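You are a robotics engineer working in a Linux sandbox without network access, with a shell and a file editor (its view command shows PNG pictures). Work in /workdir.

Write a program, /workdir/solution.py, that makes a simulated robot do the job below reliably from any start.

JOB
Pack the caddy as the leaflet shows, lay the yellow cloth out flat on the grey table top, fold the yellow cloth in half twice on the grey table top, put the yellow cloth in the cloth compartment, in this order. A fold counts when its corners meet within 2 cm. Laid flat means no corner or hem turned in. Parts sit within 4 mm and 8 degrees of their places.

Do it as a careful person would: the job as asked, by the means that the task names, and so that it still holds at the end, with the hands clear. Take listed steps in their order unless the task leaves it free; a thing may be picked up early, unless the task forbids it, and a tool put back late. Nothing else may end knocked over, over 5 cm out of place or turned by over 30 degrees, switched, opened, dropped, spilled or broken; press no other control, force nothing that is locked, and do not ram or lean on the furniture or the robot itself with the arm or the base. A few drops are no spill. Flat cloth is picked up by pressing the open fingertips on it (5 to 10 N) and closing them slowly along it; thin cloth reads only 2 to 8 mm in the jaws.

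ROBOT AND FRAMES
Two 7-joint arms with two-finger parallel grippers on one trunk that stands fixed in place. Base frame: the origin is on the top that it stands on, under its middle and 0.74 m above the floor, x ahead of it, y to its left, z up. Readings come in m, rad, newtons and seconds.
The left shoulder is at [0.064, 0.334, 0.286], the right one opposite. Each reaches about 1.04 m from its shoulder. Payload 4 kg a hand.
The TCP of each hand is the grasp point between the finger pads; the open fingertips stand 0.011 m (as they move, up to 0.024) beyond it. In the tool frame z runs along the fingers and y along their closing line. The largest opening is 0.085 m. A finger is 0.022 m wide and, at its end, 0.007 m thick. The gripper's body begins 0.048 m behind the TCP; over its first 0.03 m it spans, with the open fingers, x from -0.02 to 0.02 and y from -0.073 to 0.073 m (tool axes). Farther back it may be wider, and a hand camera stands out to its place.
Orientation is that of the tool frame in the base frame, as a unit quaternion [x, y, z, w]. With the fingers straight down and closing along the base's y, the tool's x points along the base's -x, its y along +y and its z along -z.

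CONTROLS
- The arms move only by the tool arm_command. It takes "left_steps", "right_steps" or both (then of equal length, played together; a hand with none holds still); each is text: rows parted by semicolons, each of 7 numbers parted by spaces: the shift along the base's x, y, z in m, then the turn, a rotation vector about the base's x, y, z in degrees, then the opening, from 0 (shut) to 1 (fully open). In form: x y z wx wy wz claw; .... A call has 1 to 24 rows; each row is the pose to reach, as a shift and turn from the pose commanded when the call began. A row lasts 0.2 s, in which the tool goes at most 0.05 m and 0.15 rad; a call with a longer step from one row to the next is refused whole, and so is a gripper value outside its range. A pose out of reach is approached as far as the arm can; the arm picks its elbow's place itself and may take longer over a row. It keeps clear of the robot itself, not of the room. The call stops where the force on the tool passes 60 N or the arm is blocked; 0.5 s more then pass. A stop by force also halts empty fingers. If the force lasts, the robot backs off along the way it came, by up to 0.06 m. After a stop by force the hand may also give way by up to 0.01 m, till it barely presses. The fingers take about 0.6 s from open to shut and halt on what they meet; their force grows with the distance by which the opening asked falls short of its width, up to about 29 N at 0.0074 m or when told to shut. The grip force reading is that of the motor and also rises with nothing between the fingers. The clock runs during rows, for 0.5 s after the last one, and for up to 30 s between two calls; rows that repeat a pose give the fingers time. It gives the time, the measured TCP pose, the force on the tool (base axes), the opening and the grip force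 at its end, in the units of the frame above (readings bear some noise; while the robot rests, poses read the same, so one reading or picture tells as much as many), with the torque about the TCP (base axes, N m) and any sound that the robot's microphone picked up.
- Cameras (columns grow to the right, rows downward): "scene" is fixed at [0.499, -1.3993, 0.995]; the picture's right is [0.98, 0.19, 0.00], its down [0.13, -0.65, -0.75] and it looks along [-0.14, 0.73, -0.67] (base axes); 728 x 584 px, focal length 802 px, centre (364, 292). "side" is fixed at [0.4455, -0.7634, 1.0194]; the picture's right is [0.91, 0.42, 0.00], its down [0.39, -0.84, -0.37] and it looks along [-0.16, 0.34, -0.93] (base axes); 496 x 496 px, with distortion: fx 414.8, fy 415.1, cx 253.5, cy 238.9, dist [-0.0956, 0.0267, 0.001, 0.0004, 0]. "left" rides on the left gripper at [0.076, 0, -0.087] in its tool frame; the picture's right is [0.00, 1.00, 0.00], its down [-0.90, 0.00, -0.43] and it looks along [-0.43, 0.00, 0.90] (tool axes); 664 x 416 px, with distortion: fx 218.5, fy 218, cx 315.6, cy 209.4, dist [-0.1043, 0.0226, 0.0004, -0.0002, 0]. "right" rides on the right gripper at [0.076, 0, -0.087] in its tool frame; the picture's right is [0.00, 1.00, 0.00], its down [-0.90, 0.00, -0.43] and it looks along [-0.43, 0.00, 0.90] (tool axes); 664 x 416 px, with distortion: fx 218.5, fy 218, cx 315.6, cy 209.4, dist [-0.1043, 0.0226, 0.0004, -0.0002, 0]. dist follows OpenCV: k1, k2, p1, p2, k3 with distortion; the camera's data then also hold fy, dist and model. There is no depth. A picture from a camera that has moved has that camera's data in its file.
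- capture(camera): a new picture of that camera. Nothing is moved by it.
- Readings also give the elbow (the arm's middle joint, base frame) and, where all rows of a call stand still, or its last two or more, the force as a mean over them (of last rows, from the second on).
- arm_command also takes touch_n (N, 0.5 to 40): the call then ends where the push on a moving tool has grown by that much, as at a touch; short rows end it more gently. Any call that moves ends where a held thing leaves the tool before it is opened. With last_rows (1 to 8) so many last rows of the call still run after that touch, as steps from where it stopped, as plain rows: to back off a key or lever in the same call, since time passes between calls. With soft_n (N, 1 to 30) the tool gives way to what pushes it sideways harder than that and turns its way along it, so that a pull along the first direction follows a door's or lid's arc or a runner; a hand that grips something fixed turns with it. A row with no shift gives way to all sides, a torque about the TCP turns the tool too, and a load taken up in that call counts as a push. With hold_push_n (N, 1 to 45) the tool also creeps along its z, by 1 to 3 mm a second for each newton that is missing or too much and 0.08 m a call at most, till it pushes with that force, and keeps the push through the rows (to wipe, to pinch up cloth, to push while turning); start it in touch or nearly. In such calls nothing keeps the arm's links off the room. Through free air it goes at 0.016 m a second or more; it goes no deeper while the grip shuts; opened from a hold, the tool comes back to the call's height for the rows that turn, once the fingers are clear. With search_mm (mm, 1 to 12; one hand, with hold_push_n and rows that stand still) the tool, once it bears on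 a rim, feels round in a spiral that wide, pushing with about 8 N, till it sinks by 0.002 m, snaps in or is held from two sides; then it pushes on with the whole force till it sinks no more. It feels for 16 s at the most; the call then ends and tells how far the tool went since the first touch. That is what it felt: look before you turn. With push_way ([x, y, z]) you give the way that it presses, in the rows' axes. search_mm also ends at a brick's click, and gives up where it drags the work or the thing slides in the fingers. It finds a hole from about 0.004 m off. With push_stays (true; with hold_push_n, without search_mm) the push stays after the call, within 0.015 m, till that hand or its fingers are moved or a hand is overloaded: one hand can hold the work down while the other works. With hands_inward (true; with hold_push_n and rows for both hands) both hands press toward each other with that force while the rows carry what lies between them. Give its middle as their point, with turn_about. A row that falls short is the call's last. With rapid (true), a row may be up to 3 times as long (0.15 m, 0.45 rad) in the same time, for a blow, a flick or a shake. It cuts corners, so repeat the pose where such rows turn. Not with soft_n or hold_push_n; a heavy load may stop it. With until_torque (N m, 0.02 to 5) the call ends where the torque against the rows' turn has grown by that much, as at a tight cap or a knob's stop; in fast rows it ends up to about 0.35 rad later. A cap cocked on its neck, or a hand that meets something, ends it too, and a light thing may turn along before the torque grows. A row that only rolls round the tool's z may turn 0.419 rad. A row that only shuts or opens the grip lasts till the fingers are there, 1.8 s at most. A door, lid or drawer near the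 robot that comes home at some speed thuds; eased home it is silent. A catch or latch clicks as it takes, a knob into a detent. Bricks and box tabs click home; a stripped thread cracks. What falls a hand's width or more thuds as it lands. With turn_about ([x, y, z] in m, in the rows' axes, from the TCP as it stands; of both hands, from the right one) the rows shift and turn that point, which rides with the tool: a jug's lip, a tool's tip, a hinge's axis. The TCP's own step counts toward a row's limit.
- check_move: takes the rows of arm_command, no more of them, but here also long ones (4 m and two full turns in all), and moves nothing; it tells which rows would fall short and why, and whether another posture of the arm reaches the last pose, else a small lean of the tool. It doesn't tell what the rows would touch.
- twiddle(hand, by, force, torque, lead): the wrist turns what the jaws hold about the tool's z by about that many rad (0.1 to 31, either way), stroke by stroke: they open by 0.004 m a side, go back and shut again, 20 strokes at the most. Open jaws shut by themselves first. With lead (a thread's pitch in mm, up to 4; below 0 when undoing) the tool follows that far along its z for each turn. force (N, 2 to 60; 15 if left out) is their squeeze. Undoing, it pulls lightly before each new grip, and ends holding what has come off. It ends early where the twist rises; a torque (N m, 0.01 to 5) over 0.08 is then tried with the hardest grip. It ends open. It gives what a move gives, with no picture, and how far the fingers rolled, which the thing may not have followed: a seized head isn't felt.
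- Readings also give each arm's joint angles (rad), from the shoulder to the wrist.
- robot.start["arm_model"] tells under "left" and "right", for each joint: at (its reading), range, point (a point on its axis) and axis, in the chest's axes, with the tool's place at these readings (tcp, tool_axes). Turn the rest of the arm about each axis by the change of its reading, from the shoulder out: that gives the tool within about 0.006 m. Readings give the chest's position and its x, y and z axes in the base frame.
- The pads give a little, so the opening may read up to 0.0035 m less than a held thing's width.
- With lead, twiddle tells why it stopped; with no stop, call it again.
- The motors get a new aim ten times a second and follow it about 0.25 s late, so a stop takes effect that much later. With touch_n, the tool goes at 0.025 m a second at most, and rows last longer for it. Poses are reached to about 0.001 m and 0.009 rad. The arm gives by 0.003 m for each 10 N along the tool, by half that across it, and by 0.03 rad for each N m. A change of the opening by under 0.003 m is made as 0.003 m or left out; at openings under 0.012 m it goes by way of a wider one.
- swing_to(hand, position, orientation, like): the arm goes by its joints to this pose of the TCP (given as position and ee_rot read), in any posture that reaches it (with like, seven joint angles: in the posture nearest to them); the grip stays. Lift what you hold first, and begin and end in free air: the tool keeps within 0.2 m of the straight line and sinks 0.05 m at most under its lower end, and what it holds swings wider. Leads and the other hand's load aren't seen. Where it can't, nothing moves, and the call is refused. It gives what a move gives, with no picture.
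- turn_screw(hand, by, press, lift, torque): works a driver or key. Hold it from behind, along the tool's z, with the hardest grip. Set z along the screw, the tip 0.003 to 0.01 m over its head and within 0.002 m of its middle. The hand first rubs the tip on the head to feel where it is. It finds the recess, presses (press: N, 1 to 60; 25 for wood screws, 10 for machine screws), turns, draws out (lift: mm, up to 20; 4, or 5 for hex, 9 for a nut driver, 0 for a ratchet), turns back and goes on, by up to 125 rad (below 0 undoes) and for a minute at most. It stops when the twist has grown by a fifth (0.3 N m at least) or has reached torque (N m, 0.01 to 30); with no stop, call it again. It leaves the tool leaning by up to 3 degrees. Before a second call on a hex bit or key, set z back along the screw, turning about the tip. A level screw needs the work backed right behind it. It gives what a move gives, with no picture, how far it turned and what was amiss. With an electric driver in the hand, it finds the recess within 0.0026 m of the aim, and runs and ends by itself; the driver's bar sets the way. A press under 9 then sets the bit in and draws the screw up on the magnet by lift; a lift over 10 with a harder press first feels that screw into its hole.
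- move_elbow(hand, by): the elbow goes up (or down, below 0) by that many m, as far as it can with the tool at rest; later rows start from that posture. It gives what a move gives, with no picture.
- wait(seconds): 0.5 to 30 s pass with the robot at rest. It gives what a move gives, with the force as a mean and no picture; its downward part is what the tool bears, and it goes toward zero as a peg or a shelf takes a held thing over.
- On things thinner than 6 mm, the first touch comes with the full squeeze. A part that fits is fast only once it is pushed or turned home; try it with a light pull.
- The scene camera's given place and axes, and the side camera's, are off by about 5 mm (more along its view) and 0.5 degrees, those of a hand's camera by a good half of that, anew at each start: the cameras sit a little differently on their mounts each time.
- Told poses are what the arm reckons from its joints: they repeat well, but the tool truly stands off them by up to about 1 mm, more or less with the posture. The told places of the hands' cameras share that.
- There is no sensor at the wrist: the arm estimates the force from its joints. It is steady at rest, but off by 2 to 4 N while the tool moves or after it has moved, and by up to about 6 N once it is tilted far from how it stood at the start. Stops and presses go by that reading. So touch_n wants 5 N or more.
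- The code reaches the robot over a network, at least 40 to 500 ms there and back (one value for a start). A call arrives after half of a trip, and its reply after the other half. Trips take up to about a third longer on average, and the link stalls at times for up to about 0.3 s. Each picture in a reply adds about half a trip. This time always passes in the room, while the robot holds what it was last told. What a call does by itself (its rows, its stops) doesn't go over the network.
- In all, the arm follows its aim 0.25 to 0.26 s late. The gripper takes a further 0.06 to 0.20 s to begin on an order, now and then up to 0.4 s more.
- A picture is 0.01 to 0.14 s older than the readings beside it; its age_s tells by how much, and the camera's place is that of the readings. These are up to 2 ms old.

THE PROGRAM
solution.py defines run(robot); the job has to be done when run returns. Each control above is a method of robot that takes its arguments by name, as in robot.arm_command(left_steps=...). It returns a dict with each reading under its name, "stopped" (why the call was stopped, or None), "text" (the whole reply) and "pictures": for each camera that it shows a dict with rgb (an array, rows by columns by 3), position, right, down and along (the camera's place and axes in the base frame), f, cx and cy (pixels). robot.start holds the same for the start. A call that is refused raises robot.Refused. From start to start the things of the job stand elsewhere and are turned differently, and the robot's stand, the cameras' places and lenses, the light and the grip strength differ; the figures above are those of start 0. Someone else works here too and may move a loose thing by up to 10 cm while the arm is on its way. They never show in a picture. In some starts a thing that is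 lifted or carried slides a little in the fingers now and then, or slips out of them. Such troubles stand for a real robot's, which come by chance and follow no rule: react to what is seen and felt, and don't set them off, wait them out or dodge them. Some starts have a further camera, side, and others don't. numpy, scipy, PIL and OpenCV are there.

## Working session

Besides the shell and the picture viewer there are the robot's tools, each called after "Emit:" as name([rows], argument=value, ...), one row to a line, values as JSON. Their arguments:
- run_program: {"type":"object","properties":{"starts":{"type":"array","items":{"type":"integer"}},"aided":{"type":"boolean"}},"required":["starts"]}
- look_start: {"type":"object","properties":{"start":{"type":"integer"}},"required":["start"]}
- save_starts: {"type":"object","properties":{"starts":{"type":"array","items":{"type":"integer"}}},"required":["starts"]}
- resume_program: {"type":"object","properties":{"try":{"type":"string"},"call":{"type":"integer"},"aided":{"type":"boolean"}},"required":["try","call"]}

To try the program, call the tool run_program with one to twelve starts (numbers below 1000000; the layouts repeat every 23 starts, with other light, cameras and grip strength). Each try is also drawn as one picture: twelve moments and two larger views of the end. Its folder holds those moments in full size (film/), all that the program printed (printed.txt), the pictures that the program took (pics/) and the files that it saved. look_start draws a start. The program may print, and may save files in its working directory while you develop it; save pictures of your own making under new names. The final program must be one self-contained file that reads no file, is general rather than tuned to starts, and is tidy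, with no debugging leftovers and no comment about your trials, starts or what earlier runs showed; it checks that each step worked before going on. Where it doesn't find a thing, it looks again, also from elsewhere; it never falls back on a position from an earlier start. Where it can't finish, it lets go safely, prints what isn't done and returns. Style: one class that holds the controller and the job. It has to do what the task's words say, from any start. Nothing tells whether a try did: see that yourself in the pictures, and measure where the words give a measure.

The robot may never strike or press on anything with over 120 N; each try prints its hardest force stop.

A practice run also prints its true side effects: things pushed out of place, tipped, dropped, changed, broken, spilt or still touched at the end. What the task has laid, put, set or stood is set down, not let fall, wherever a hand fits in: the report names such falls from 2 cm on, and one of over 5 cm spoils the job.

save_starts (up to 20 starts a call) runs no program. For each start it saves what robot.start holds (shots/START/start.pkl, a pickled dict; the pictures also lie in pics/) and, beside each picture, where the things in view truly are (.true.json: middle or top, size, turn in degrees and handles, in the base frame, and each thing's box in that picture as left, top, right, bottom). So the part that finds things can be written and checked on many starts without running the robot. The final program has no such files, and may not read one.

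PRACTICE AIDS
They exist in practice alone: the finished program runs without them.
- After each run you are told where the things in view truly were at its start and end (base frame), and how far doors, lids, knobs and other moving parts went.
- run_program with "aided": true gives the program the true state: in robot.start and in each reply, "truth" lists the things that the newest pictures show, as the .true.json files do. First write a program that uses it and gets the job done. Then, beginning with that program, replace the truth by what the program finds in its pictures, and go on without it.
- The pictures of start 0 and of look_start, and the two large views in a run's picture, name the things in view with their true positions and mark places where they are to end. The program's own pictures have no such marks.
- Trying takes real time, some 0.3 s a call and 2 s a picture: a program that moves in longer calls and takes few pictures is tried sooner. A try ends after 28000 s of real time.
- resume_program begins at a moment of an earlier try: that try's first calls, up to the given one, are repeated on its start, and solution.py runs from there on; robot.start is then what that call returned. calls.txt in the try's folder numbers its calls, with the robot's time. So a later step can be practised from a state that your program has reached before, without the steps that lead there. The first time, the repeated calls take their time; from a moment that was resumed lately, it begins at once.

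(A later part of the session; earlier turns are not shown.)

```bash
cd /workdir; cat src/g_cloth.py; diff src/g_cloth.py src_bak_081/g_cloth.py
```

```text
    # ---- Seeing the cloth ----

    def see_cloth(self, height=0.34):
        """The cloth's outline on the table, anticlockwise, as points 2 mm apart, and a view of it."""
        self.rise(HANDS, HOVER)
        self.travel({"left": self.home("left")})
        spots = [np.median(self.cloth, 0), BENCH, *(BENCH + 0.25 * circle(5))]
        aims = []
        while spots:
            spot = spots.pop(0)
            span = np.arange(-0.4, 0.4, 0.001)
            grid = level(np.dstack(np.meshgrid(span, span)) + spot, 0.002)
            yellow = seen = 0
            for view in self.views_round(spot, height):
                yellow = yellow + self.sample(view, self.evidence(view, "yellow"), grid)
                seen = seen + self.sample(view, view["free"], grid)
                mask = cv2.morphologyEx((yellow > 0).astype(np.uint8), cv2.MORPH_OPEN, np.ones((3, 3), np.uint8))
                contour = max(cv2.findContours(mask, cv2.RETR_EXTERNAL, cv2.CHAIN_APPROX_NONE)[0],
                              key=len, default=np.zeros((1, 1, 2), int))[:, 0]
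                if len(contour) < 250:
                    break
                outline = grid[contour[:, 1], contour[:, 0], :2]
                if ndimage.minimum_filter(seen, 13)[contour[:, 1], contour[:, 0]].min() > 0.9:
                    self.cloth = evenly(ndimage.gaussian_filter1d(outline, 1.5, axis=0, mode="wrap"), 0.002)
                    return self.cloth, view
                if np.linalg.norm(outline.mean(0) - [spot, *aims], axis=1).min() > 0.1:
                    aims.append(outline.mean(0))
                    spots[:0] = aims[-1], (aims[-1] + spot) / 2, spot
                    break
        raise Unfinished("the cloth was not found")

    # ---- Handling cloth ----

    def come_down(self, poses, force, staying=()):
        """Take hands to poses on the cloth and press the fingertips on it. An idle hand goes home unless it is to stay."""
        free = [hand for hand in HANDS if hand in poses or hand not in staying]
        self.rise(free, HOVER)
        idle = {hand: self.home(hand) for hand in free if hand not in poses}
        if not ((not idle or self.travel(idle))
                and self.travel({hand: raised(pose, HOVER - pose[2]) for hand, pose in poses.items()})):
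            return False
        self.move({hand: [raised(pose, 0.015), raised(pose, 0.004)] for hand, pose in poses.items()}, 0.03)
        return self.play({hand: [self.pose(hand)] * 2 for hand in poses}, hold_push_n=force)

    def pinch(self, poses, slides, staying=()):
        """Press open fingertips on the cloth and shut them slowly while the hands slide as given."""
        if not self.come_down(poses, PINCH_PUSH, staying):
            return False
        count = int((min(pose[6] for pose in poses.values()) - 0.008) / 0.0036)
        paths = {}
        for hand, pose in poses.items():
            openings = np.r_[np.linspace(pose[6], 0.008, count + 1)[1:], 0, 0]
            paths[hand] = np.tile(self.pose(hand), (len(openings), 1))
            paths[hand][:, :2] += np.outer(1 - openings / pose[6], slides[hand])
            paths[hand][:, 2] += tip_reach(openings) - tip_reach(pose[6])
            paths[hand][:, 6] = openings
        self.play(paths, hold_push_n=PINCH_PUSH)
        self.play({hand: [raised(self.pose(hand), 0.004)] * 2 for hand in poses})
        return self.grips_hold(poses)

    def let_go(self, hands, opening=0.03, slides=None):
        """Open and rise. With slides the fingertips press as they open, which smooths the pleats out."""
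        shares = np.r_[0, np.linspace(0, 1, 1 + int(opening / 0.0065))] if slides else np.array([0.5, 1, 1])
        paths = {}
        for hand in hands:
            paths[hand] = np.tile(self.pose(hand), (len(shares), 1))
            paths[hand][:, 6] = shares * opening
            if slides:
                paths[hand][:, :2] += np.outer(shares, slides[hand])
                paths[hand][:, 2] += tip_reach(shares * opening) - tip_reach(0)
        self.play(paths, **({"hold_push_n": 5} if slides else {}))
        self.rise(hands, HOVER)

    def tracks(self, hand, tips, yaws, opening, steady=False, upright=0, leans=(0, 0)):
        """Ways to take the fingertips along a line, pitched about the closing axis: poses, margin and cost.

        A steady hand keeps one pitch all the way. Any other changes it as little as it can, and begins
        the more upright the higher that weight is.
        """
        pitches = np.linspace(-0.6, 0.6, 13 if steady else 9)
        poses = np.zeros((len(tips), len(pitches), 7))
        poses[..., 3] = yaws[:, None]
        poses[..., 4:6] = heading(yaws).T[:, None] * pitches[:, None]
        poses[..., 4:6] += np.reshape(leans, (-1, 1, 2))
        poses[:np.size(opening), :, 6] = np.reshape(opening, (-1, 1))
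        turn = attitude(poses.reshape(-1, 7)).as_matrix().reshape(*poses.shape[:2], 3, 3)
        poses[..., :3] = tips[:, None] - turn[..., 2] * tip_reach(poses[..., 6:])
        poses[..., 2] += np.abs(np.sin(pitches)) * FINGER_WIDTH / 2
        if steady:      # it is the fingertips' lowest corner that is to follow the line
            poses[..., :2] -= heading(yaws).T[:, None] * np.clip(0.04 * pitches, -0.008, 0.008)[:, None]
        poses = self.unwound(hand, poses)
        slack = self.slack(hand, from_above(poses).reshape(-1, 7)).reshape(-1, len(pitches))
        slack[[1, -2]] = np.minimum(slack[[1, -2]], slack[[0, -1]] + 0.002)
        slack = slack[1:-1]
        if steady:
            return list(zip(poses.transpose(1, 0, 2), slack.min(0), 0.02 * np.abs(pitches) + 0.08 * pitches ** 2))
        cost = 20 * np.maximum(0.02 - slack, 0) + 0.05 * np.abs(pitches)
        change = 0.15 * np.abs(pitches[:, None] - pitches) + np.maximum(
            np.abs(pitches[:, None] - pitches) - 0.2, 0)
        total, came_from = cost[0] + upright * np.abs(pitches), []
        for row in cost[1:]:
            came_from.append((total + change).argmin(1))
            total = (total + change).min(1) + row
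        chosen = [total.argmin()]
        for links in came_from[::-1]:
            chosen.insert(0, links[chosen[0]])
        picked = np.arange(len(tips)), chosen
        return [(poses[picked], slack[picked].min(),
                 0.02 * total.min() / len(tips) + 0.025 * upright * abs(pitches[chosen[0]]))]

    def plan_hands(self, tips, yaws, openings, flips=(0, np.pi), **manner):
        """The best poses for hands whose fingertips are to follow lines, with their worth and their margin.

        Each hand may be turned by one of the flips; a hand without a line waits at its home.
        """
        def worth(choice, margin):
            room = min(margin, 0.02, 0.004 + margin / 3 if manner.get("steady") else 1)
            return room + 2 * min(margin, 0) - sum(option[2] for option in choice)

        options = [[option for flip in flips
                    for option in self.tracks(hand, tips[hand], yaws[hand] + flip, openings[hand], **manner)]
                   for hand in tips]
        choices = [(choice, min(option[1] for option in choice)) for choice in itertools.product(*options)]
        best = -np.inf, -np.inf, None
        for choice, margin in sorted(choices, key=lambda item: -worth(*item)):
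            if worth(choice, margin) <= best[0] or best[2] and margin < -0.003:
                break
            paths = {hand: option[0] for hand, option in zip(tips, choice)}
            margin = min(margin, self.apart(*(from_above(paths[hand]) if hand in paths else self.home(hand)
                                              for hand in HANDS)).min())
            best = max(best, (worth(choice, margin), margin, paths), key=lambda plan: plan[0])
        return best

    def lay_lines(self, grips, centre, hang, place, turned, forward, drag, lifted, ending):
        """Fingertip lines and yaws that lift cloth by grips and draw it down on the table.

        The grips' middle ends at the place, moving in the direction forward, after they have been
        turned about it. The cloth hangs that far below them, and its hem is swept along the table by the drag.
        """
        held = {hand: grip.point + grip.slide for hand, grip in grips.items()}
        middle = np.mean(list(held.values()), 0)
        top, run_up = max(hang + 0.09, lifted), hang + 0.035 + drag
        halfway = place - forward * run_up / 2
        keys = [] if lifted else [(middle, 0, 0.05), ((middle + centre) / 2, 0, top * 0.55), (centre, 0, top)]
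        keys += [(centre + (halfway - centre) * share, turned * share, top)
                 for share in np.linspace(0, 1, 2 + int(abs(turned) / 0.2))[1:]]
        keys += [(place - forward * back, turned, height) for back, height in (
            (run_up, top), (run_up, hang + 0.03), (hang + 0.015, hang - 0.035), *ending)]
        tips, yaws = {}, {}
        for hand, point in held.items():
            tips[hand] = np.array([[*grips[hand].point, lifted]] + [
                [*placed(np.r_[spot, turn], 0.99 * (point - middle)), height] for spot, turn, height in keys])
            yaws[hand] = angle_of(across(grips[hand].closing)) + np.array([0] + [key[1] for key in keys])
        return tips, yaws

    def plan_lay(self, grips, centre, forward, shape, hang, drags, lifted=0.0, ending=LAID_OUT):
        """Choose hands and a free place on the table for lifting the cloth by grips and laying it down.

        The cloth is lifted over its centre and comes to lie behind the grips; forward is their way
        before they are turned. The shape lists points of the laid cloth, sideways and back from the grips,
        with the room each needs. If the cloth is lifted already, the grips are the left and the right hand's.
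        """
        depth = shape[:, 1].max()
        shifts = np.array(list(itertools.product(np.arange(-0.06, 0.08, 0.01), np.arange(-0.1, 0.09, 0.02))))
        candidates = []
        for angle, drag in itertools.product(np.radians(np.arange(0, 360, 15)), drags):
            ahead = heading(angle)
            turned = (angle - angle_of(forward) + np.pi) % (2 * np.pi) - np.pi
            if lifted and abs(turned) > 0.8:
                continue
            places = BENCH + shifts + ahead * depth / 2
            swept = np.r_[shape, shape[shape[:, 1] == depth] * (1, 1, 0) + (0, drag, 0)]
            outline = places[:, None] + swept[:, :1] * across(ahead) - swept[:, 1:2] * ahead
            room = np.min([self.distance(level(outline, height)) - need
                           for height, need in ((0.0, 0.005), (0.09, swept[:, 2]))], (0, 2))
            to_leaflet = (self.leaflet[:2] - places) @ np.c_[across(ahead), ahead] + (0, (depth + drag) / 2)
            snag = from_box(np.abs(to_leaflet) - (shape[:, 0].max(), (depth + drag) / 2))
            worth = (np.minimum(room, 0) + 0.3 * np.clip(room, 0, 0.02) + 1.5 * np.minimum(snag - 0.02, 0)
                     - 0.06 * np.linalg.norm(shifts, axis=1)
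                     - 0.002 * abs(turned) - 0.015 * ahead[len(grips) - 1] ** 2 + 0.25 * drag)
            candidates += [(worth[k], places[k], ahead, turned, drag) for k in np.argsort(-worth)[:9:4]]
        best = {"worth": -np.inf, "margin": -np.inf}
        for worth, place, ahead, turned, drag in sorted(candidates, key=lambda item: -item[0])[:60]:
            if worth + 0.017 < best["worth"]:
                break
            for hands in [HANDS] if lifted else itertools.permutations(HANDS, len(grips)):
                shared = dict(zip(hands, grips))
                tips, yaws = self.lay_lines(shared, centre, hang, place, turned, ahead, drag, lifted, ending)
                if len(hands) == 2 and min(tips["left"][:, 1] - tips["right"][:, 1]) < -0.06:
                    continue
                score, margin, paths = self.plan_hands(
                    tips, yaws, {hand: grip.opening for hand, grip in shared.items()},
                    (0,) if lifted else (0, np.pi))
                if worth + score > best["worth"]:
                    best = {"worth": worth + score, "paths": paths, "grips": shared, "margin": margin,
                            "place": place, "forward": ahead, "turned": turned, "ending": ending}
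        if best["margin"] < -0.003:
            return None
        hovering = {hand: raised(path[0], HOVER - path[0][2]) for hand, path in best["paths"].items()}
        return best if lifted or self.route({hand: self.home(hand) for hand in HANDS}, hovering) else None

    def follow(self, plan, part, step):
        """Follow some of a plan's poses, also past where the cloth leaves a hand. Tells whether the way was free."""
        paths = {hand: path[part] for hand, path in plan["paths"].items()}
        if not self.move(paths, step) and not self.obstructed():
            self.move({hand: path[-1] for hand, path in paths.items()}, step)
        return not self.obstructed()

    def grips_hold(self, hands):
        return all(self.width(hand) > 0.0006 for hand in hands)

    def lift(self, plan):
        """Pinch the cloth as a plan has it and raise it. Lets go and tells so if that fails."""
        if (self.pinch({hand: path[0] for hand, path in plan["paths"].items()},
                       {hand: grip.slide for hand, grip in plan["grips"].items()})
                and self.follow(plan, slice(1, -6), 0.03)):
            return True
        self.let_go(list(plan["paths"]), 0.04)
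        return False

    def lay(self, plan):
        """Draw lifted cloth down on a plan's place and let go. Tells whether the grips held."""
        held = (self.follow(plan, slice(-6, -5), 0.03) and self.follow(plan, slice(-5, None), 0.022)
                and self.grips_hold(plan["paths"]))
        self.cloth = (plan["place"] - plan["forward"] * 0.14)[None]
        slides = {hand: -placed(np.r_[0, 0, plan["turned"]], grip.slide) for hand, grip in plan["grips"].items()}
        self.let_go(list(plan["paths"]), 0.04, slides if held else None)
        return held

    def plan_spread(self, point, way, openings=(0.08, 0.06), height=0):
        """A hand's pose, a way and a final opening for smoothing the cloth from a point in about a direction; or None."""
        for opening, turn in itertools.product(openings, (0, 0.35, -0.35, 0.7, -0.7)):
            ahead, stages = heading(angle_of(way) + turn), np.linspace(0, opening, 7)
            tips = level(point + 0.04 * (way - ahead) + np.outer(stages / 2, ahead), height)
            _, margin, paths = max((self.plan_hands(
                {hand: tips}, {hand: np.full(7, angle_of(across(ahead)))}, {hand: stages}, steady=True)
                for hand in HANDS), key=lambda plan: plan[0])
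            if margin > 0.003:
                return {hand: path[0] for hand, path in paths.items()}, ahead, opening
        return None

    def spread(self, poses, way, opening):
        """Hold the cloth down with one fingertip of a hand while the other opens along it and smooths it."""
        lean = 0.02
        poses = {hand: leaned(pose, -lean * way) for hand, pose in poses.items()}
        if not self.come_down(poses, 6):
            return
        openings = np.linspace(0, opening, 2 + int(opening / 0.008))
        paths = {}
        for hand, pose in poses.items():
            paths[hand] = np.tile(self.pose(hand), (len(openings), 1))
            paths[hand][:, :3] += np.outer(openings / 2, [*way, lean])
            paths[hand][:, :3] -= np.outer(tip_reach(openings) - tip_reach(0), attitude(pose).apply(UP))
            paths[hand][:, 6] = openings
        self.play(paths, hold_push_n=6)
        # Cloth may have caught behind a wide open finger; it comes free as the finger moves in.
        loose = {hand: raised(np.r_[self.pose(hand)[:6], opening - 0.015], 0.016) for hand in poses}
        self.move({hand: [np.r_[pose[:6], opening], pose, pose, raised(pose, HOVER - pose[2])] for hand, pose in loose.items()})
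75c75
<     def tracks(self, hand, tips, yaws, opening, steady=False, upright=0, leans=(0, 0)):
---
>     def tracks(self, hand, tips, yaws, opening, tilt, steady=False, upright=0, leans=(0, 0)):
78,79c78,79
<         A steady hand keeps one pitch all the way. Any other changes it as little as it can, and begins
<         the more upright the higher that weight is.
---
>         A steady hand keeps one pitch all the way, as near to the tilt as it can. Any other changes it as
>         little as it can, and begins the more upright the higher that weight is.
97c97,98
<             return list(zip(poses.transpose(1, 0, 2), slack.min(0), 0.02 * np.abs(pitches) + 0.08 * pitches ** 2))
---
>             off = np.abs(pitches - heading(yaws[0]) @ tilt)
>             return list(zip(poses.transpose(1, 0, 2), slack.min(0), (0.02 * off + 0.08 * off ** 2) * (1 + 10 * np.hypot(*tilt))))
112c113
<     def plan_hands(self, tips, yaws, openings, flips=(0, np.pi), **manner):
---
>     def plan_hands(self, tips, yaws, openings, flips=(0, np.pi), tilts=None, **manner):
121,123c122,124
<         options = [[option for flip in flips
<                     for option in self.tracks(hand, tips[hand], yaws[hand] + flip, openings[hand], **manner)]
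<                    for hand in tips]
---
>         options = [[option for flip in flips for option in self.tracks(
>             hand, tips[hand], yaws[hand] + flip, openings[hand], tilts[hand] if tilts else np.zeros(2), **manner)]
>             for hand in tips]
```

```bash
cd /workdir; cat src/a_head.py; cat src/d_sight.py; grep -n "tilt" src_bak_081/*.py
```

```text
"""Pack the optics caddy, lay the cloth out flat, fold it twice and stow it.

A pose is the array [x, y, z, yaw, lean_x, lean_y, opening] of a hand's TCP. At yaw 0 the fingers
point down and close along y, and the hand's camera looks ahead along x. The lean is the angle by
which the wrist is tipped away from the vertical, as a vector on the table.
"""
import collections
import itertools
import time

import cv2
import numpy as np
from scipy import ndimage, optimize
from scipy.spatial.transform import Rotation

HANDS = ("left", "right")
OPEN = 0.085
UPPER_ARM, FOREARM, HAND_LENGTH = 0.42, 0.314, 0.31
TIP = 0.024                     # shut fingertips stand this far beyond the TCP
FINGER_WIDTH = 0.022
CAMERA_AT = np.array([0.076, 0, -0.087])     # a hand's camera in its tool frame
ROW_SHIFT, ROW_TURN, ROWS_A_CALL = 0.047, 0.14, 24

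# The hand as balls in the tool frame: x, y, z, radius, growth of y with the opening.
HAND_BALLS = np.array(
    [(0, s * y, z, r, s * k) for s in (1, -1) for y, z, r, k in (
        (0.003, 0.008, 0.011, 0.5), (0.008, -0.015, 0.014, 0.5),
        (0.022, -0.04, 0.019, 0.33), (0.043, -0.068, 0.021, 0.1))]
    + [(0, 0, -0.09, 0.04, 0), (0, 0, -0.135, 0.046, 0), (0, 0, -0.19, 0.046, 0),
       (0, 0, -0.25, 0.048, 0), (0, 0, -0.31, 0.062, 0), (-0.035, 0, -0.1, 0.028, 0),
       (0.075, 0, -0.1, 0.028, 0), (0.055, 0.02, -0.16, 0.032, 0),
       (0.055, -0.02, -0.16, 0.032, 0)])

# Colours, once the table is made neutral: hue and its tolerance in degrees, usual saturation.
COLOURS = {"red": (6, 10, 0.7), "orange": (23, 7, 0.66), "tan": (31, 7, 0.48),
           "yellow": (46, 10, 0.66), "green": (124, 25, 0.42), "teal": (177, 20, 0.36),
           "glass": (211, 10, 0.4), "blue": (223, 14, 0.52), "paper": (35, 25, 0.1)}

# A part has a hole in the caddy (x, y, radius), is held with the fingertips at a height where it
# has a width, and is made of turned pieces (from height, to height, their radii, colour).
Part = collections.namedtuple("Part", "hole tips width pieces radius height")
# A corner of the cloth's outline: its two edges' directions and straight lengths, and the angle between.
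Corner = collections.namedtuple("Corner", "point edges lengths angle")
# A grip on cloth: the fingers' middle, their closing direction, their opening, the hand's slide as they shut.
Grip = collections.namedtuple("Grip", "point closing opening slide")
# Where an outline falls short of a square: by how much, of which spot, and the direction outward.
Flaw = collections.namedtuple("Flaw", "depth spot way")
Sighting = collections.namedtuple("Sighting", "foot axis total share")


def turned(hole, tips, width, *pieces):
    return Part(np.array(hole), tips, width, pieces,
                max(piece[3] for piece in pieces), pieces[-1][1])


# The leaflet's steps in their order.
PARTS = {
    "orange cover glass pot": turned(
        (0.1197, -0.0634, 0.0205), 0.0235, 0.041,
        (0, 0.0245, 0.02, 0.02, "white"), (0.0245, 0.036, 0.0205, 0.0205, "orange")),
    "blue cover glass pot": turned(
        (0.1197, -0.002, 0.0205), 0.0235, 0.041,
        (0, 0.025, 0.02, 0.02, "white"), (0.025, 0.036, 0.0205, 0.0205, "blue")),
    "magnifying loupe": turned(
        (0.0622, -0.0714, 0.019), 0.0305, 0.028,
        (0, 0.022, 0.0185, 0.0185, None), (0.022, 0.0285, 0.0185, 0.0185, "dark"),
        (0.0285, 0.044, 0.0132, 0.0132, "dark"), (0.044, 0.044, 0.011, 0.011, "glass")),
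    "lens brush": turned(
        (0.0602, -0.0298, 0.0115), 0.025, 0.022,
        (0, 0.0405, 0.0104, 0.0104, "tan"), (0.0405, 0.048, 0.0065, 0.0065, "white"),
        (0.048, 0.0685, 0.0065, 0.0085, "dark"), (0.0685, 0.074, 0.0085, 0.0075, "dark")),
    "swab tube": turned(
        (0.0602, 0.0168, 0.0145), 0.048, 0.0285,
        (0, 0.028, 0.014, 0.014, "white"), (0.028, 0.066, 0.013, 0.013, "green"),
        (0.066, 0.08, 0.014, 0.014, "green")),
    "lens cleaner bottle": turned(
        (0.0602, 0.0673, 0.0175), 0.036, 0.034,
        (0, 0.0223, 0.017, 0.017, "white"), (0.0223, 0.0528, 0.016, 0.016, "teal"),
        (0.0528, 0.062, 0.016, 0.016, "white"), (0.062, 0.088, 0.0095, 0.0095, "white")),
    "air blower": turned(
        (0.1177, 0.0614, 0.0225), 0.024, 0.048,
        (0, 0.015, 0.0208, 0.0228, "red"), (0.015, 0.033, 0.0228, 0.024, "red"),
        (0.033, 0.05, 0.024, 0.0215, "red"), (0.05, 0.0705, 0.0215, 0.008, "red"),
        (0.0705, 0.098, 0.0045, 0.0018, "dark")),
}
CLOTH_SIDE, SEEN_SIDE = 0.285, 0.281    # its rim blurs into the table in a picture
FLAT_WITHIN, CORNER_WITHIN = 0.0105, 0.0085     # how far an outline may fall short of the square, and of its own corners
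# A pinch on the middle line and its repeats: the opening, by how much two layers must read thicker than one,
# and by how much the halves may differ.
FOLD_PINCHES = ((0.039, 0.0006, 0.015), (0.039, 0.0006, 0.015), (0.036, 0.0004, 0.015), (0.042, 0.0002, 0.02),
                (0.039, 0.0002, 0.02))
HEM_INSET, LAYERS_INSET = 0.0105, 0.018     # how far inside the outline the fingers pinch one layer, and two
FOLD_LEAN = 0.3
# The way of the cloth's middle line as it is lifted and swept down: ahead, up, and the share of the hands' lean.
SWEEP = np.array([(0, 0, 0), (0, 0.03, 0), (0, 0.148, 0), (-0.11, 0.142, 1), (-0.025, 0.114, 1), (0.04, 0.072, 1),
                  (0.095, 0.028, 1), (0.118, 0.014, 1), (0.132, 0.009, 1)])
# The hands' way from there as they let go: ahead, up, and their opening.
RELEASE = ((0.005, 0, 0.01), (0.013, 0.002, 0.028), (0.023, 0.005, 0.05), (0.023, 0.005, 0.05), (0.034, 0.016, 0.05),
           (0.04, 0.035, 0.05))
CADDY_SIZE = np.array([0.316, 0.204, 0.028])
CADDY_FLOOR, FOAM_TOP, FOAM_FROM = 0.006, 0.0255, 0.034
BAY_MIDDLE, BAY_SIZE = np.array([-0.0615, 0]), np.array([0.184, 0.196])     # the cloth compartment
LEAFLET_SIZE, LEAFLET_LEAN = np.array([0.42, 0.193, 0.265]), np.radians(26)
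WALL = (np.pi / 4, 0.44)         # the direction of the wall behind the table, and its distance
TABLE_FRONT = -0.24             # where the table's front edge is, in that direction
BENCH = np.array([0.22, 0.0])   # where both hands reach best
FOLD_SPOT = np.array([0.21, -0.06])     # where both hands can work side by side
UP, LEVEL_WAYS = np.eye(3)[2], np.eye(3)[:2]
HOVER = 0.11                    # the hands' height over cloth before they come down and after they let go
PINCH_PUSH = 8                  # newtons with which the fingertips press on cloth as they shut
DRAGS = (0.02, 0.05, 0.08, 0.11)    # how far hanging cloth may be swept along the table as it is laid
# How the hands end as they lay cloth down, back from its leading edge and up: laid out, or doubled back on it.
LAID_OUT, DOUBLED_BACK = ((0.055, 0.03), (0.02, 0.008), (0, 0.003)), ((0.065, 0.08), (0.12, 0.035), (0.145, 0.006))
LOOK_HEIGHT = 0.36              # clear of everything on the table
# Spots to look at, along the wall and toward it, and the way to face, which together cover the table.
LOOKOUTS = ((0.62, -0.03, 90), (0.3, 0.12, 180), (0.8, -0.08, 120), (0.45, -0.12, 40), (0.7, 0.1, 330))
ROBOT_SECONDS, REAL_SECONDS = 8000, 24000       # how long to go on, by the robot's clock and by the computer's

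    # ---- Cameras ----

    def look(self, camera="right"):
        return self.view_of(self.robot.capture(camera=camera)["pictures"][camera], camera)

    def view_of(self, picture, camera):
        """A picture with its camera's data as arrays."""
        view = {"rgb": np.asarray(picture["rgb"]), "camera": camera, "evidence": {},
                "origin": np.array(picture["position"], float),
                "axes": Rotation.from_matrix(
                    np.array([picture[key] for key in ("right", "down", "along")]).T).as_matrix(),
                "focal": np.array([picture["f"], picture.get("fy", picture["f"])]),
                "centre": np.array([picture["cx"], picture["cy"]]),
                "lens": np.array(picture.get("dist", [0] * 5), float)}
        view["free"] = self.past_fingers(view, camera)
        if camera not in self.grey:
            self.grey[camera] = self.table_grey(view)
        smooth = cv2.GaussianBlur(view["rgb"].astype(np.float32), (0, 0), 0.7)
        view["hsv"] = cv2.cvtColor(smooth / self.grey[camera], cv2.COLOR_RGB2HSV)
        return view

    def past_fingers(self, view, hand):
        """The pixels of a hand's picture that its own gripper leaves free."""
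        half, reach = self.width(hand) / 2, tip_reach(self.width(hand))
        sections = [(0.012, half - 0.001, half + 0.009, reach + 0.001),
                    (0.013, half - 0.001, half + 0.016, reach - 0.04),
                    (0.021, half * 0.6 - 0.008, half * 0.7 + 0.036, -0.045),
                    (0.032, -0.001, 0.075, -0.075)]
        turn = Rotation.from_quat(self.state[hand + "_ee_rot"])
        free = np.ones(view["rgb"].shape[:2], np.uint8)
        for side, pair in itertools.product((1, -1), zip(sections, sections[1:])):
            corners = [(sign * x, side * y, z) for x, *ys, z in pair for y in ys for sign in (1, -1)]
            pixels = self.project(view, self.state[hand + "_position"] + turn.apply(corners))
            cv2.fillConvexPoly(free, cv2.convexHull(pixels.astype(np.int32)), 0)
        free[int(0.83 * len(free)):] = 0
        return cv2.erode(free, np.ones((5, 5), np.uint8)).astype(np.float32)

    def table_grey(self, view):
        """The colour that the grey table has in a picture taken from above it."""
        height, width = view["free"].shape
        middle = view["rgb"][height // 8:height // 2, width // 5:-width // 5].reshape(-1, 3).astype(np.float32)
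        return np.median(middle[np.ptp(middle, axis=1) < 0.25 * middle.max(1)], 0)

    def evidence(self, view, colour):
        """For each pixel, from -1 to 1, how well it shows a colour; 0 where the gripper hides it."""
        if colour not in view["evidence"]:
            hue, saturation, value = cv2.split(view["hsv"])
            if colour == "dark":
                lead = np.minimum((0.6 - value) * 6, (0.4 - saturation) * 10)
            elif colour == "white":     # in its own shade, white is as grey as the table
                lead = np.minimum(np.maximum((value - 1.15) * 5, np.minimum((value - 0.7) * 4, 0) - 0.15),
                                  (0.25 - saturation) * 10)
            elif colour == "foam":
                lead = np.minimum(np.minimum(0.72 - value, value - 0.3), 0.2 - saturation) * 12
            else:
                wanted, tolerance, usual = COLOURS[colour]
                off = (hue - wanted + 180) % 360 - 180
                if wanted < 60:     # glare that fills the red channel turns warm colours yellower
                    off = np.where(view["rgb"][..., 0] > 245, off - np.clip(off, 0, 8), off)
                off = np.abs(off)
                lead = np.minimum((saturation / usual - 0.5) * 4, (1 - off / tolerance) * 4)
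                lead = np.minimum(lead, (value - 0.2) * 10)
            if colour == "glass":               # the lens may mirror a lamp
                lead = np.maximum(lead, np.minimum((value - 1.1) * 4, 0.2))
            if colour in ("green", "teal"):     # close the white lettering on the labels
                lead = cv2.morphologyEx(lead, cv2.MORPH_CLOSE, np.ones((7, 7), np.uint8))
            view["evidence"][colour] = np.clip(lead, -1, 1).astype(np.float32) * view["free"]
        return view["evidence"][colour]

    def eye(self, view):
        """Where a view was taken from, corrected for how the camera sits on its mount."""
        mount = self.mount.get(view["camera"], np.zeros(6))
        return (view["origin"] + view["axes"] @ mount[:3],
                view["axes"] @ Rotation.from_rotvec(mount[3:]).as_matrix())

    def project(self, view, points):
        origin, axes = self.eye(view)
        local = (np.asarray(points, float) - origin) @ axes
        depth = np.maximum(local[..., 2], 1e-6)
        x, y = np.clip(local[..., 0] / depth, -3, 3), np.clip(local[..., 1] / depth, -3, 3)
        k1, k2, p1, p2, k3 = view["lens"]
        r2 = x * x + y * y
        gain = 1 + r2 * (k1 + r2 * (k2 + r2 * k3))
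        bent = np.stack([x * gain + 2 * p1 * x * y + p2 * (r2 + 2 * x * x),
                         y * gain + p1 * (r2 + 2 * y * y) + 2 * p2 * x * y], -1)
        return bent * view["focal"] + view["centre"]

    def cast(self, view, pixels, height):
        """Where the rays through pixels meet a level plane."""
        origin, axes = self.eye(view)
        bent = (np.asarray(pixels, float).reshape(-1, 1, 2) - view["centre"]) / view["focal"]
        flat = cv2.undistortPointsIter(bent, np.eye(3), view["lens"], None, None,
                                       (cv2.TERM_CRITERIA_COUNT, 25, 0))[:, 0]
        rays = np.c_[flat, np.ones(len(flat))] @ axes.T
        return origin[:2] + rays[:, :2] * (height - origin[2]) / np.minimum(rays[:, 2:], -1e-3)

    def sample(self, view, image, points):
        """An image's values where a grid of points falls in it; zero outside."""
        pixels = self.project(view, points).astype(np.float32)
        return cv2.remap(image, pixels[..., 0], pixels[..., 1], cv2.INTER_LINEAR)

    def viewpoint(self, hand, target, height, yaw):
        """The pose from which a hand's camera has a spot on the table in the clear part of its picture."""
        place = np.asarray(target) + heading(yaw) * (0.076 - 0.14 * (height + 0.087))
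        return self.unwound(hand, [*place, height, yaw, 0, 0, 0 if self.held else OPEN])
src_bak_081/f_pack.py:117:        tilt = np.arccos(np.clip(axis[2], -1, 1))
src_bak_081/f_pack.py:120:            pitches = pitches[np.abs(tilt - pitches - np.pi / 2 * (tilt > 1.85)) < 0.93]
src_bak_081/f_pack.py:121:        elif tilt < 0.9:
src_bak_081/f_pack.py:124:        if np.sin(tilt) < 0.2:
src_bak_081/g_cloth.py:75:    def tracks(self, hand, tips, yaws, opening, tilt, steady=False, upright=0, leans=(0, 0)):
src_bak_081/g_cloth.py:78:        A steady hand keeps one pitch all the way, as near to the tilt as it can. Any other changes it as
src_bak_081/g_cloth.py:97:            off = np.abs(pitches - heading(yaws[0]) @ tilt)
src_bak_081/g_cloth.py:98:            return list(zip(poses.transpose(1, 0, 2), slack.min(0), (0.02 * off + 0.08 * off ** 2) * (1 + 10 * np.hypot(*tilt))))
src_bak_081/g_cloth.py:113:    def plan_hands(self, tips, yaws, openings, flips=(0, np.pi), tilts=None, **manner):
src_bak_081/g_cloth.py:123:            hand, tips[hand], yaws[hand] + flip, openings[hand], tilts[hand] if tilts else np.zeros(2), **manner)]
src_bak_081/i_fold.py:52:        The first fold leaves a ledge of the lower layer showing; in the second a tilted hand pinches that ledge, so
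src_bak_081/i_fold.py:58:        insets, tilts = np.full(2, HEM_INSET), np.zeros((2, 2))
src_bak_081/i_fold.py:62:            insets[[hems, 1 - hems]], tilts[hems] = (LEDGE_INSET, CREASE_INSET), LEDGE_TILT * unit(ends[hems] - ends[1 - hems])
src_bak_081/i_fold.py:68:            dict(zip(hands, lines)), yaws, dict.fromkeys(HANDS, max(FOLD_OPENINGS)), tilts=dict(zip(hands, tilts)),
```

```bash
cd /workdir; cat src/h_flat.py
```

```text
    # ---- Laying the cloth flat ----

    def tip_grip(self, corner, opening=0.04):
        """A grip across a corner of any shape. The smaller the opening, the fewer layers it takes."""
        inward = heading(angle_of(corner.edges[0]) + corner.angle / 2)
        return Grip(corner.point + 0.022 * inward, across(inward), opening, np.zeros(2))

    def corner_grip(self, corner, other):
        """A grip on a corner that, where it can, pleats the edge toward another corner and turns nothing in."""
        which = np.argmax(corner.edges @ (other.point - corner.point))
        edge = corner.edges[which]
        if abs(corner.angle - np.pi / 2) > 0.4 or edge @ unit(other.point - corner.point) < 0.9:
            return self.tip_grip(corner)
        inward = across(edge) * (1 - 2 * which)
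        return Grip(corner.point + 0.025 * edge + 0.012 * inward, edge, 0.036, 0.018 * edge)

    def hanging_shape(self, span):
        """The outline that the cloth is laid down in from grips so far apart, with the room each point needs."""
        if span == 0:
            return np.array([(0, 0, 0.06), (0.07, 0.2, 0.01), (-0.07, 0.2, 0.01), (0.07, 0.3, 0.01),
                             (-0.07, 0.3, 0.01), (0, 0.39, 0.06)])
        if span > 0.31:
            return np.array([(0.2, 0, 0.05), (-0.2, 0, 0.05), (0, 0, 0.01), (0.1, 0.1, 0.01),
                             (-0.1, 0.1, 0.01), (0, 0.2, 0.06)])
        return np.array([(side * CLOTH_SIDE / 4, back * (CLOTH_SIDE - 0.01) / 4, 0.05 if abs(side) == 2 and back % 4 == 0 else 0.01)
                         for side in range(-2, 3) for back in range(5)])

    def plan_airing(self, corners, centre, thin, turn_over=False):
        """A plan to lift the cloth by one corner or two and to lay it down again, or None."""
        if len(corners) == 1:
            grip = self.tip_grip(corners[0], 0.029 if thin else 0.04)
            outward = across(grip.closing)
            return self.plan_lay([grip], grip.point - 0.1 * outward, outward, self.hanging_shape(0), 0.34, [0])
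        grips = [self.corner_grip(*pair) for pair in (corners, corners[::-1])]
        line = grips[1].point - grips[0].point
        side = across(unit(line))
        aside = (centre - grips[0].point) @ side
        shape = self.hanging_shape(np.linalg.norm(line))
        ways = [(centre, np.sign(aside) * (side if turn_over else -side))]
        if abs(aside) < 0.04:
            ways = [(centre - aside * side, way) for way in (side, -side)]
        plans = [self.plan_lay(grips, *way, shape, shape[:, 1].max() - 0.05, DRAGS,
                               ending=DOUBLED_BACK if turn_over else LAID_OUT) for way in ways]
        return max(filter(None, plans), key=lambda plan: plan["worth"], default=None)

    def stretch(self, plan):
        """Draw the hands apart till the cloth between them is taut, and plan anew how to lay it down."""
        poses = {hand: self.pose(hand) for hand in HANDS}
        line = (tip_of(poses["left"]) - tip_of(poses["right"]))[:2]
        ways = {hand: np.r_[sign * unit(line), np.zeros(5)] for hand, sign in zip(HANDS, (1, -1))}
        steps = np.arange(0.002, max(0.38 - np.linalg.norm(line), 0.006) / 2, 0.002)
        paths = {hand: poses[hand] + np.outer(steps, ways[hand]) for hand in HANDS}
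        count = max(np.r_[np.minimum(*(self.slack(hand, paths[hand]) for hand in HANDS)) > 0, False].argmin(), 1)
        self.play({hand: path[:count] for hand, path in paths.items()}, touch_n=6)
        self.move({hand: self.pose(hand) - 0.004 * ways[hand] for hand in HANDS})
        tips = np.array([tip_of(self.pose(hand)) for hand in HANDS])
        slides = [placed(np.r_[0, 0, plan["turned"]], plan["grips"][hand].slide) for hand in HANDS]
        grips = [Grip(tip[:2] - slide, -across(heading(self.pose(hand)[3])), 0.0, slide)
                 for hand, tip, slide in zip(HANDS, tips, slides)]
        forward = across(unit(line)) * np.sign(across(line) @ plan["forward"])
        shape = self.hanging_shape(np.linalg.norm(tips[0] - tips[1]))
        return self.plan_lay(grips, tips[:, :2].mean(0), forward, shape, shape[:, 1].max() - 0.05, DRAGS,
                             tips[:, 2].mean(), plan["ending"]) or plan

    def air(self, plan):
        """Lift the cloth, stretch it if both hands hold it, and lay it down. Gives the direction in which it was drawn."""
        if not self.lift(plan):
            return plan["forward"]
        if len(plan["paths"]) == 2 and self.grips_hold(HANDS):
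            taut = self.stretch(plan)
            if taut is not plan and not self.follow(taut, slice(1, -6), 0.03):
                self.let_go(HANDS, 0.04)
                return plan["forward"]
            plan = taut
        self.released = np.array([tip_of(path[-1])[:2] for path in plan["paths"].values()])
        self.lay(plan)
        return plan["forward"]

    def rate_corner(self, view, outline, corner):
        """The log of the chance that a corner of the outline is one of the cloth's own, lying alone.

        Such a corner is smooth, stands out from the heap and casts no shadow on the table.
        """
        span = np.arange(-0.06, 0.0601, 0.001)
        offsets = np.dstack(np.meshgrid(span, span))
        reach = np.linalg.norm(offsets, axis=2)
        light = np.log(self.sample(view, view["rgb"][..., :2].sum(2, np.float32), level(corner.point + offsets, 0.002)) + 5)
        cloth = cv2.fillPoly(np.zeros(reach.shape, np.uint8), [np.int32(1000 * (outline - corner.point) + 60.5)], 1)
        inside, outside = ndimage.distance_transform_edt(cloth) > 3.5, ndimage.distance_transform_edt(1 - cloth)
        rim, table = (outside > 3) & (outside < 7) & (reach < 0.03), (outside > 18) & (outside < 28) & (reach < 0.05)
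        shadow = np.median(light[table]) - np.median(light[rim])
        smooth = ndimage.gaussian_filter(light * inside, 2) / (ndimage.gaussian_filter(inside * 1.0, 2) + 1e-6)
        rough = np.log(np.hypot(*np.gradient(smooth))[inside & (reach < 0.05)].mean() + 0.001) + 4.4
        odds = (0.6 - 13 * np.clip(shadow, 0, 0.3) - 1.6 * rough + 3 * np.clip(np.pi / 2 - corner.angle, -0.3, 0.3)
                + 12 * (min(np.linalg.norm(corner.point - middle_of(outline)), 0.18) - 0.13) + 10 * (min(*corner.lengths, 0.1) - 0.03))
        return -np.logaddexp(0, -np.nan_to_num(odds, nan=-3)) - 0.1 * rough

    def beside(self, outline, corner, way):
        """A spot on the outline a little way from a corner, as a corner to grip."""
        index = np.linalg.norm(outline - corner.point, axis=1).argmin() + 30 * way
        behind, point, ahead = outline[(index + np.array([-10, 0, 10])) % len(outline)]
        edges = np.array([unit(ahead - point), unit(behind - point)])
        return Corner(point, edges, np.zeros(2), (angle_of(edges[1]) - angle_of(edges[0])) % (2 * np.pi))

    def choices(self, view, outline, stalls):
        """The corners to lift the cloth by, one or two at a time, with the most promising first.

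        The more airings in a row have brought no gain, the more other corners than the last are preferred.
        """
        share = area_of(outline) / CLOTH_SIDE ** 2
        stuck = share < 0.86 and stalls % (3 if share < 0.6 else 6) == (2 if share < 0.6 else 5)
        rated = [(self.rate_corner(view, outline, corner), corner) for corner in corners_of(outline)]
        options = [(rate + (4 if stuck else -1 - (len(self.released) == 1) - 20 * max(share - 0.45, 0)), [corner])
                   for rate, corner in rated]
        for (rate, corner), (other_rate, other) in itertools.combinations(sorted(rated, key=lambda item: -item[0]), 2):
            line = other.point - corner.point
            length = np.linalg.norm(line)
            worth = rate + other_rate
            again = [np.linalg.norm(self.released - end.point, axis=1).min(initial=1) < 0.06 for end in (corner, other)]
            worth -= (0.15 + 0.6 * min(stalls, 2)) * sum(again)
            worth -= (1.5 if share < 0.6 else 0.6) * (all(again) and len(self.released) == 2)
            if length > 0.32:
                options += [(worth - 0.7 - 20 * max(share - 0.5, 0), [corner, self.beside(outline, other, way)]) for way in (1, -1)]
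            elif length > 0.12:
                sides = (outline - corner.point) @ across(unit(line))
                bulge = min(sides.max(), -sides.min())
                options.append((worth + 1.5 * np.exp(-((length - CLOTH_SIDE) / 0.035) ** 2 - (bulge / 0.03) ** 2), [corner, other]))
        options.sort(key=lambda option: self.dice.normal(0, 0.1 + 0.1 * min(stalls, 4)) - option[0])
        return [option[1] for option in options]

    def flaws(self, outline):
        """Where an outline falls short of the flat cloth's, worst first; None if it is far from square."""
        if area_of(outline) < 0.86 * CLOTH_SIDE ** 2 or sides_of(frame_of(outline)).min() < 0.245:
            return None
        square, loop = square_near(frame_of(outline)), outline.astype(np.float32)
        flaws = []
        for corner, after in zip(square, np.roll(square, -1, 0)):
            for spots, way in (([corner], unit(corner - square.mean(0))),
                               (corner + np.outer(np.linspace(0.25, 0.75, 9), after - corner), unit(across(corner - after)))):
                depths = [-cv2.pointPolygonTest(loop, tuple(spot), True) for spot in spots]
                flaws.append(Flaw(max(depths), spots[np.argmax(depths)], way))
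        return sorted(flaws, key=lambda flaw: -flaw.depth)

    def smooth_out(self, flaws, tried):
        """Spread the cloth toward the worst flaw that is still worth a try. Tells whether there was one."""
        for flaw in flaws:
            before = [earlier.depth for earlier in tried if earlier.way @ flaw.way > 0.9]
            spent = before and (len(before) > 2 or flaw.depth < FLAT_WITHIN or flaw.depth > before[-1] - 0.002)
            if flaw.depth < 0.007 or len(tried) > 6 or spent and flaw.depth > 0.013:
                break
            plan = not spent and self.plan_spread(flaw.spot - flaw.way * min(2 * flaw.depth + 0.022, 0.075), flaw.way)
            if plan:
                tried.append(flaw)
                self.spread(*plan)
                return True
        return False

    def pull_taut(self, outline, pulled):
        """Press on the two corners that lie too near each other and draw them apart. Tells whether there were any."""
        frame = frame_of(outline)
        spots = np.array([nearest(outline, corner) + 0.026 * unit(frame.mean(0) - corner) for corner in frame])
        lines = [Flaw(SEEN_SIDE * (np.sqrt(2) if b - a == 2 else 1) - np.linalg.norm(frame[b] - frame[a]),
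                      spots[[a, b]], unit(frame[b] - frame[a])) for a, b in itertools.combinations(range(4), 2)]
        for line in sorted(lines, key=lambda line: -line.depth):
            before = [earlier.depth for earlier in pulled if abs(earlier.way @ line.way) > 0.9
                      and np.linalg.norm((earlier.spot - line.spot).mean(0)) < 0.06]
            if line.depth < 0.007 or len(pulled) > 4 or before and line.depth > before[-1] - 0.004:
                continue
            pull = min(line.depth, 0.07) / 2 + (0.001 if np.linalg.norm(line.spot[1] - line.spot[0]) > CLOTH_SIDE else 0.004)
            tips = [level(spot + np.outer(np.linspace(0, sign * pull, 5), line.way), 0) for spot, sign in zip(line.spot, (-1, 1))]
            _, margin, paths = max((self.plan_hands(
                dict(zip(hands, tips)), dict.fromkeys(HANDS, np.full(5, angle_of(line.way) + turn)), dict.fromkeys(HANDS, 0),
                steady=True) for hands in (HANDS, HANDS[::-1]) for turn in (0, np.pi / 2)), key=lambda plan: plan[0])
            if margin > 0 and self.come_down({hand: path[0] for hand, path in paths.items()}, 5):
                self.play({hand: path - path[0] + self.pose(hand) for hand, path in paths.items()}, hold_push_n=5)
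                pulled.append(line)
                return True
        return False

    def may_be_pleated(self, outline, before):
        """Whether an outline has four sides, lacks little more than a pleat takes, and has grown from the area before."""
        area = area_of(outline)
        return area > max(0.66 * CLOTH_SIDE ** 2, 1.025 * before, 0.92 * area_of(frame_of(outline)))

    def corner_flaws(self, outline, framer=frame_of):
        """The corners of an outline's frame, each with how far the outline falls short of it."""
        frame = framer(outline)
        return [Flaw(np.linalg.norm(nearest(outline, corner) - corner), corner,
                     unit(unit(corner - frame[index - 1]) + unit(corner - frame[index - 3])))
                for index, corner in enumerate(frame)]

    def corner_gap(self, outline, framer=frame_of):
        return max(end.depth for end in self.corner_flaws(outline, framer))

    def plan_airing_by(self, outline, ends, turn_over=False):
        """A plan to air the cloth by two corners of its frame, or None."""
        corners = [Corner(end.spot - end.way * min(end.depth, 0.01), heading(angle_of(-end.way) + np.pi / 4 * np.array([-1, 1])).T,
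                          np.zeros(2), np.pi / 2) for end in ends]
        return self.plan_airing(corners, middle_of(outline), True, turn_over)

    def free_corner(self, outline):
        """If a corner is tucked under, turn its side of the cloth over, wipe the flap open and air the cloth by that side.

        Tells whether there was such a corner.
        """
        ends = self.corner_flaws(outline, close_frame_of)
        worst = np.argmax([end.depth for end in ends])
        sides = [[ends[worst - 2], ends[(worst + step) % 4]] for step in (1, -1)]
        plans = (self.plan_airing_by(outline, side, True) for side in sorted(sides, key=lambda side: side[1].depth))
        plan = ends[worst].depth > CORNER_WITHIN and next(filter(None, plans), None)
        if not plan:
            return False
        forward, tried = self.air(plan), []
        while True:
            outline, _ = self.see_cloth()
            if not 0.5 < area_of(outline) / CLOTH_SIDE ** 2 < 0.85:
                return True
            ends = sorted(self.corner_flaws(outline), key=lambda end: end.spot @ forward)[:2]
            ends.sort(key=lambda end: -end.depth)
            if not self.smooth_out(ends, tried):
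                break
        plan = self.plan_airing_by(outline, ends)
        if plan:
            self.air(plan)
        return True

    def flatten(self):
        """Air and smooth the cloth till it lies flat. Gives its outline."""
        tried, pulled, slid, before, area, stalls, idle = [], [], False, 0, 0, 0, 0
        for count in itertools.count():
            if self.time_left() < 150 or idle == 3:
                raise Unfinished("the cloth could not be laid flat")
            outline, view = self.see_cloth()
            flaws = self.flaws(outline)
            if flaws:
                frame = frame_of(outline)
                if flaws[0].depth > 0.007 and self.room_for(frame) < 0.03 and not slid:
                    slid = True
                    self.slide(frame, climb(lambda shift: min(self.room_for(moved(frame, shift)), 0.05) - 0.1 * np.linalg.norm(
                        shift * (1, 1, 0.15)), np.zeros(3), (0.02, 0.02, 0.1), 2)[0])
                    continue
                if self.corner_gap(outline) < 0.014 and self.pull_taut(outline, pulled) or self.smooth_out(flaws, tried):
                    continue
                square = (flaws[0].depth < FLAT_WITHIN + 0.0002 * np.clip(count - 20, 0, 15)
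                          and sides_of(frame).min() > SEEN_SIDE - 0.012)
                if square and self.corner_gap(outline, close_frame_of) < CORNER_WITHIN or self.time_left() < 400:
                    return outline
                if tried and self.free_corner(outline):
                    tried, pulled, slid = [], [], False
                    continue
            elif stalls and self.may_be_pleated(outline, before) and self.pull_taut(outline, pulled):
                before = area_of(outline)
                continue
            stalls = 0 if area_of(outline) > area + 0.04 * CLOTH_SIDE ** 2 else stalls + 1
            tried, pulled, slid, before, area = [], [], False, 0, area_of(outline)
            plans = (self.plan_airing(corners, middle_of(outline), stalls > 0) for corners in self.choices(view, outline, stalls))
            plan = next(filter(None, plans), None)
            idle = 0 if plan else idle + 1
            if plan:
                self.air(plan)
```

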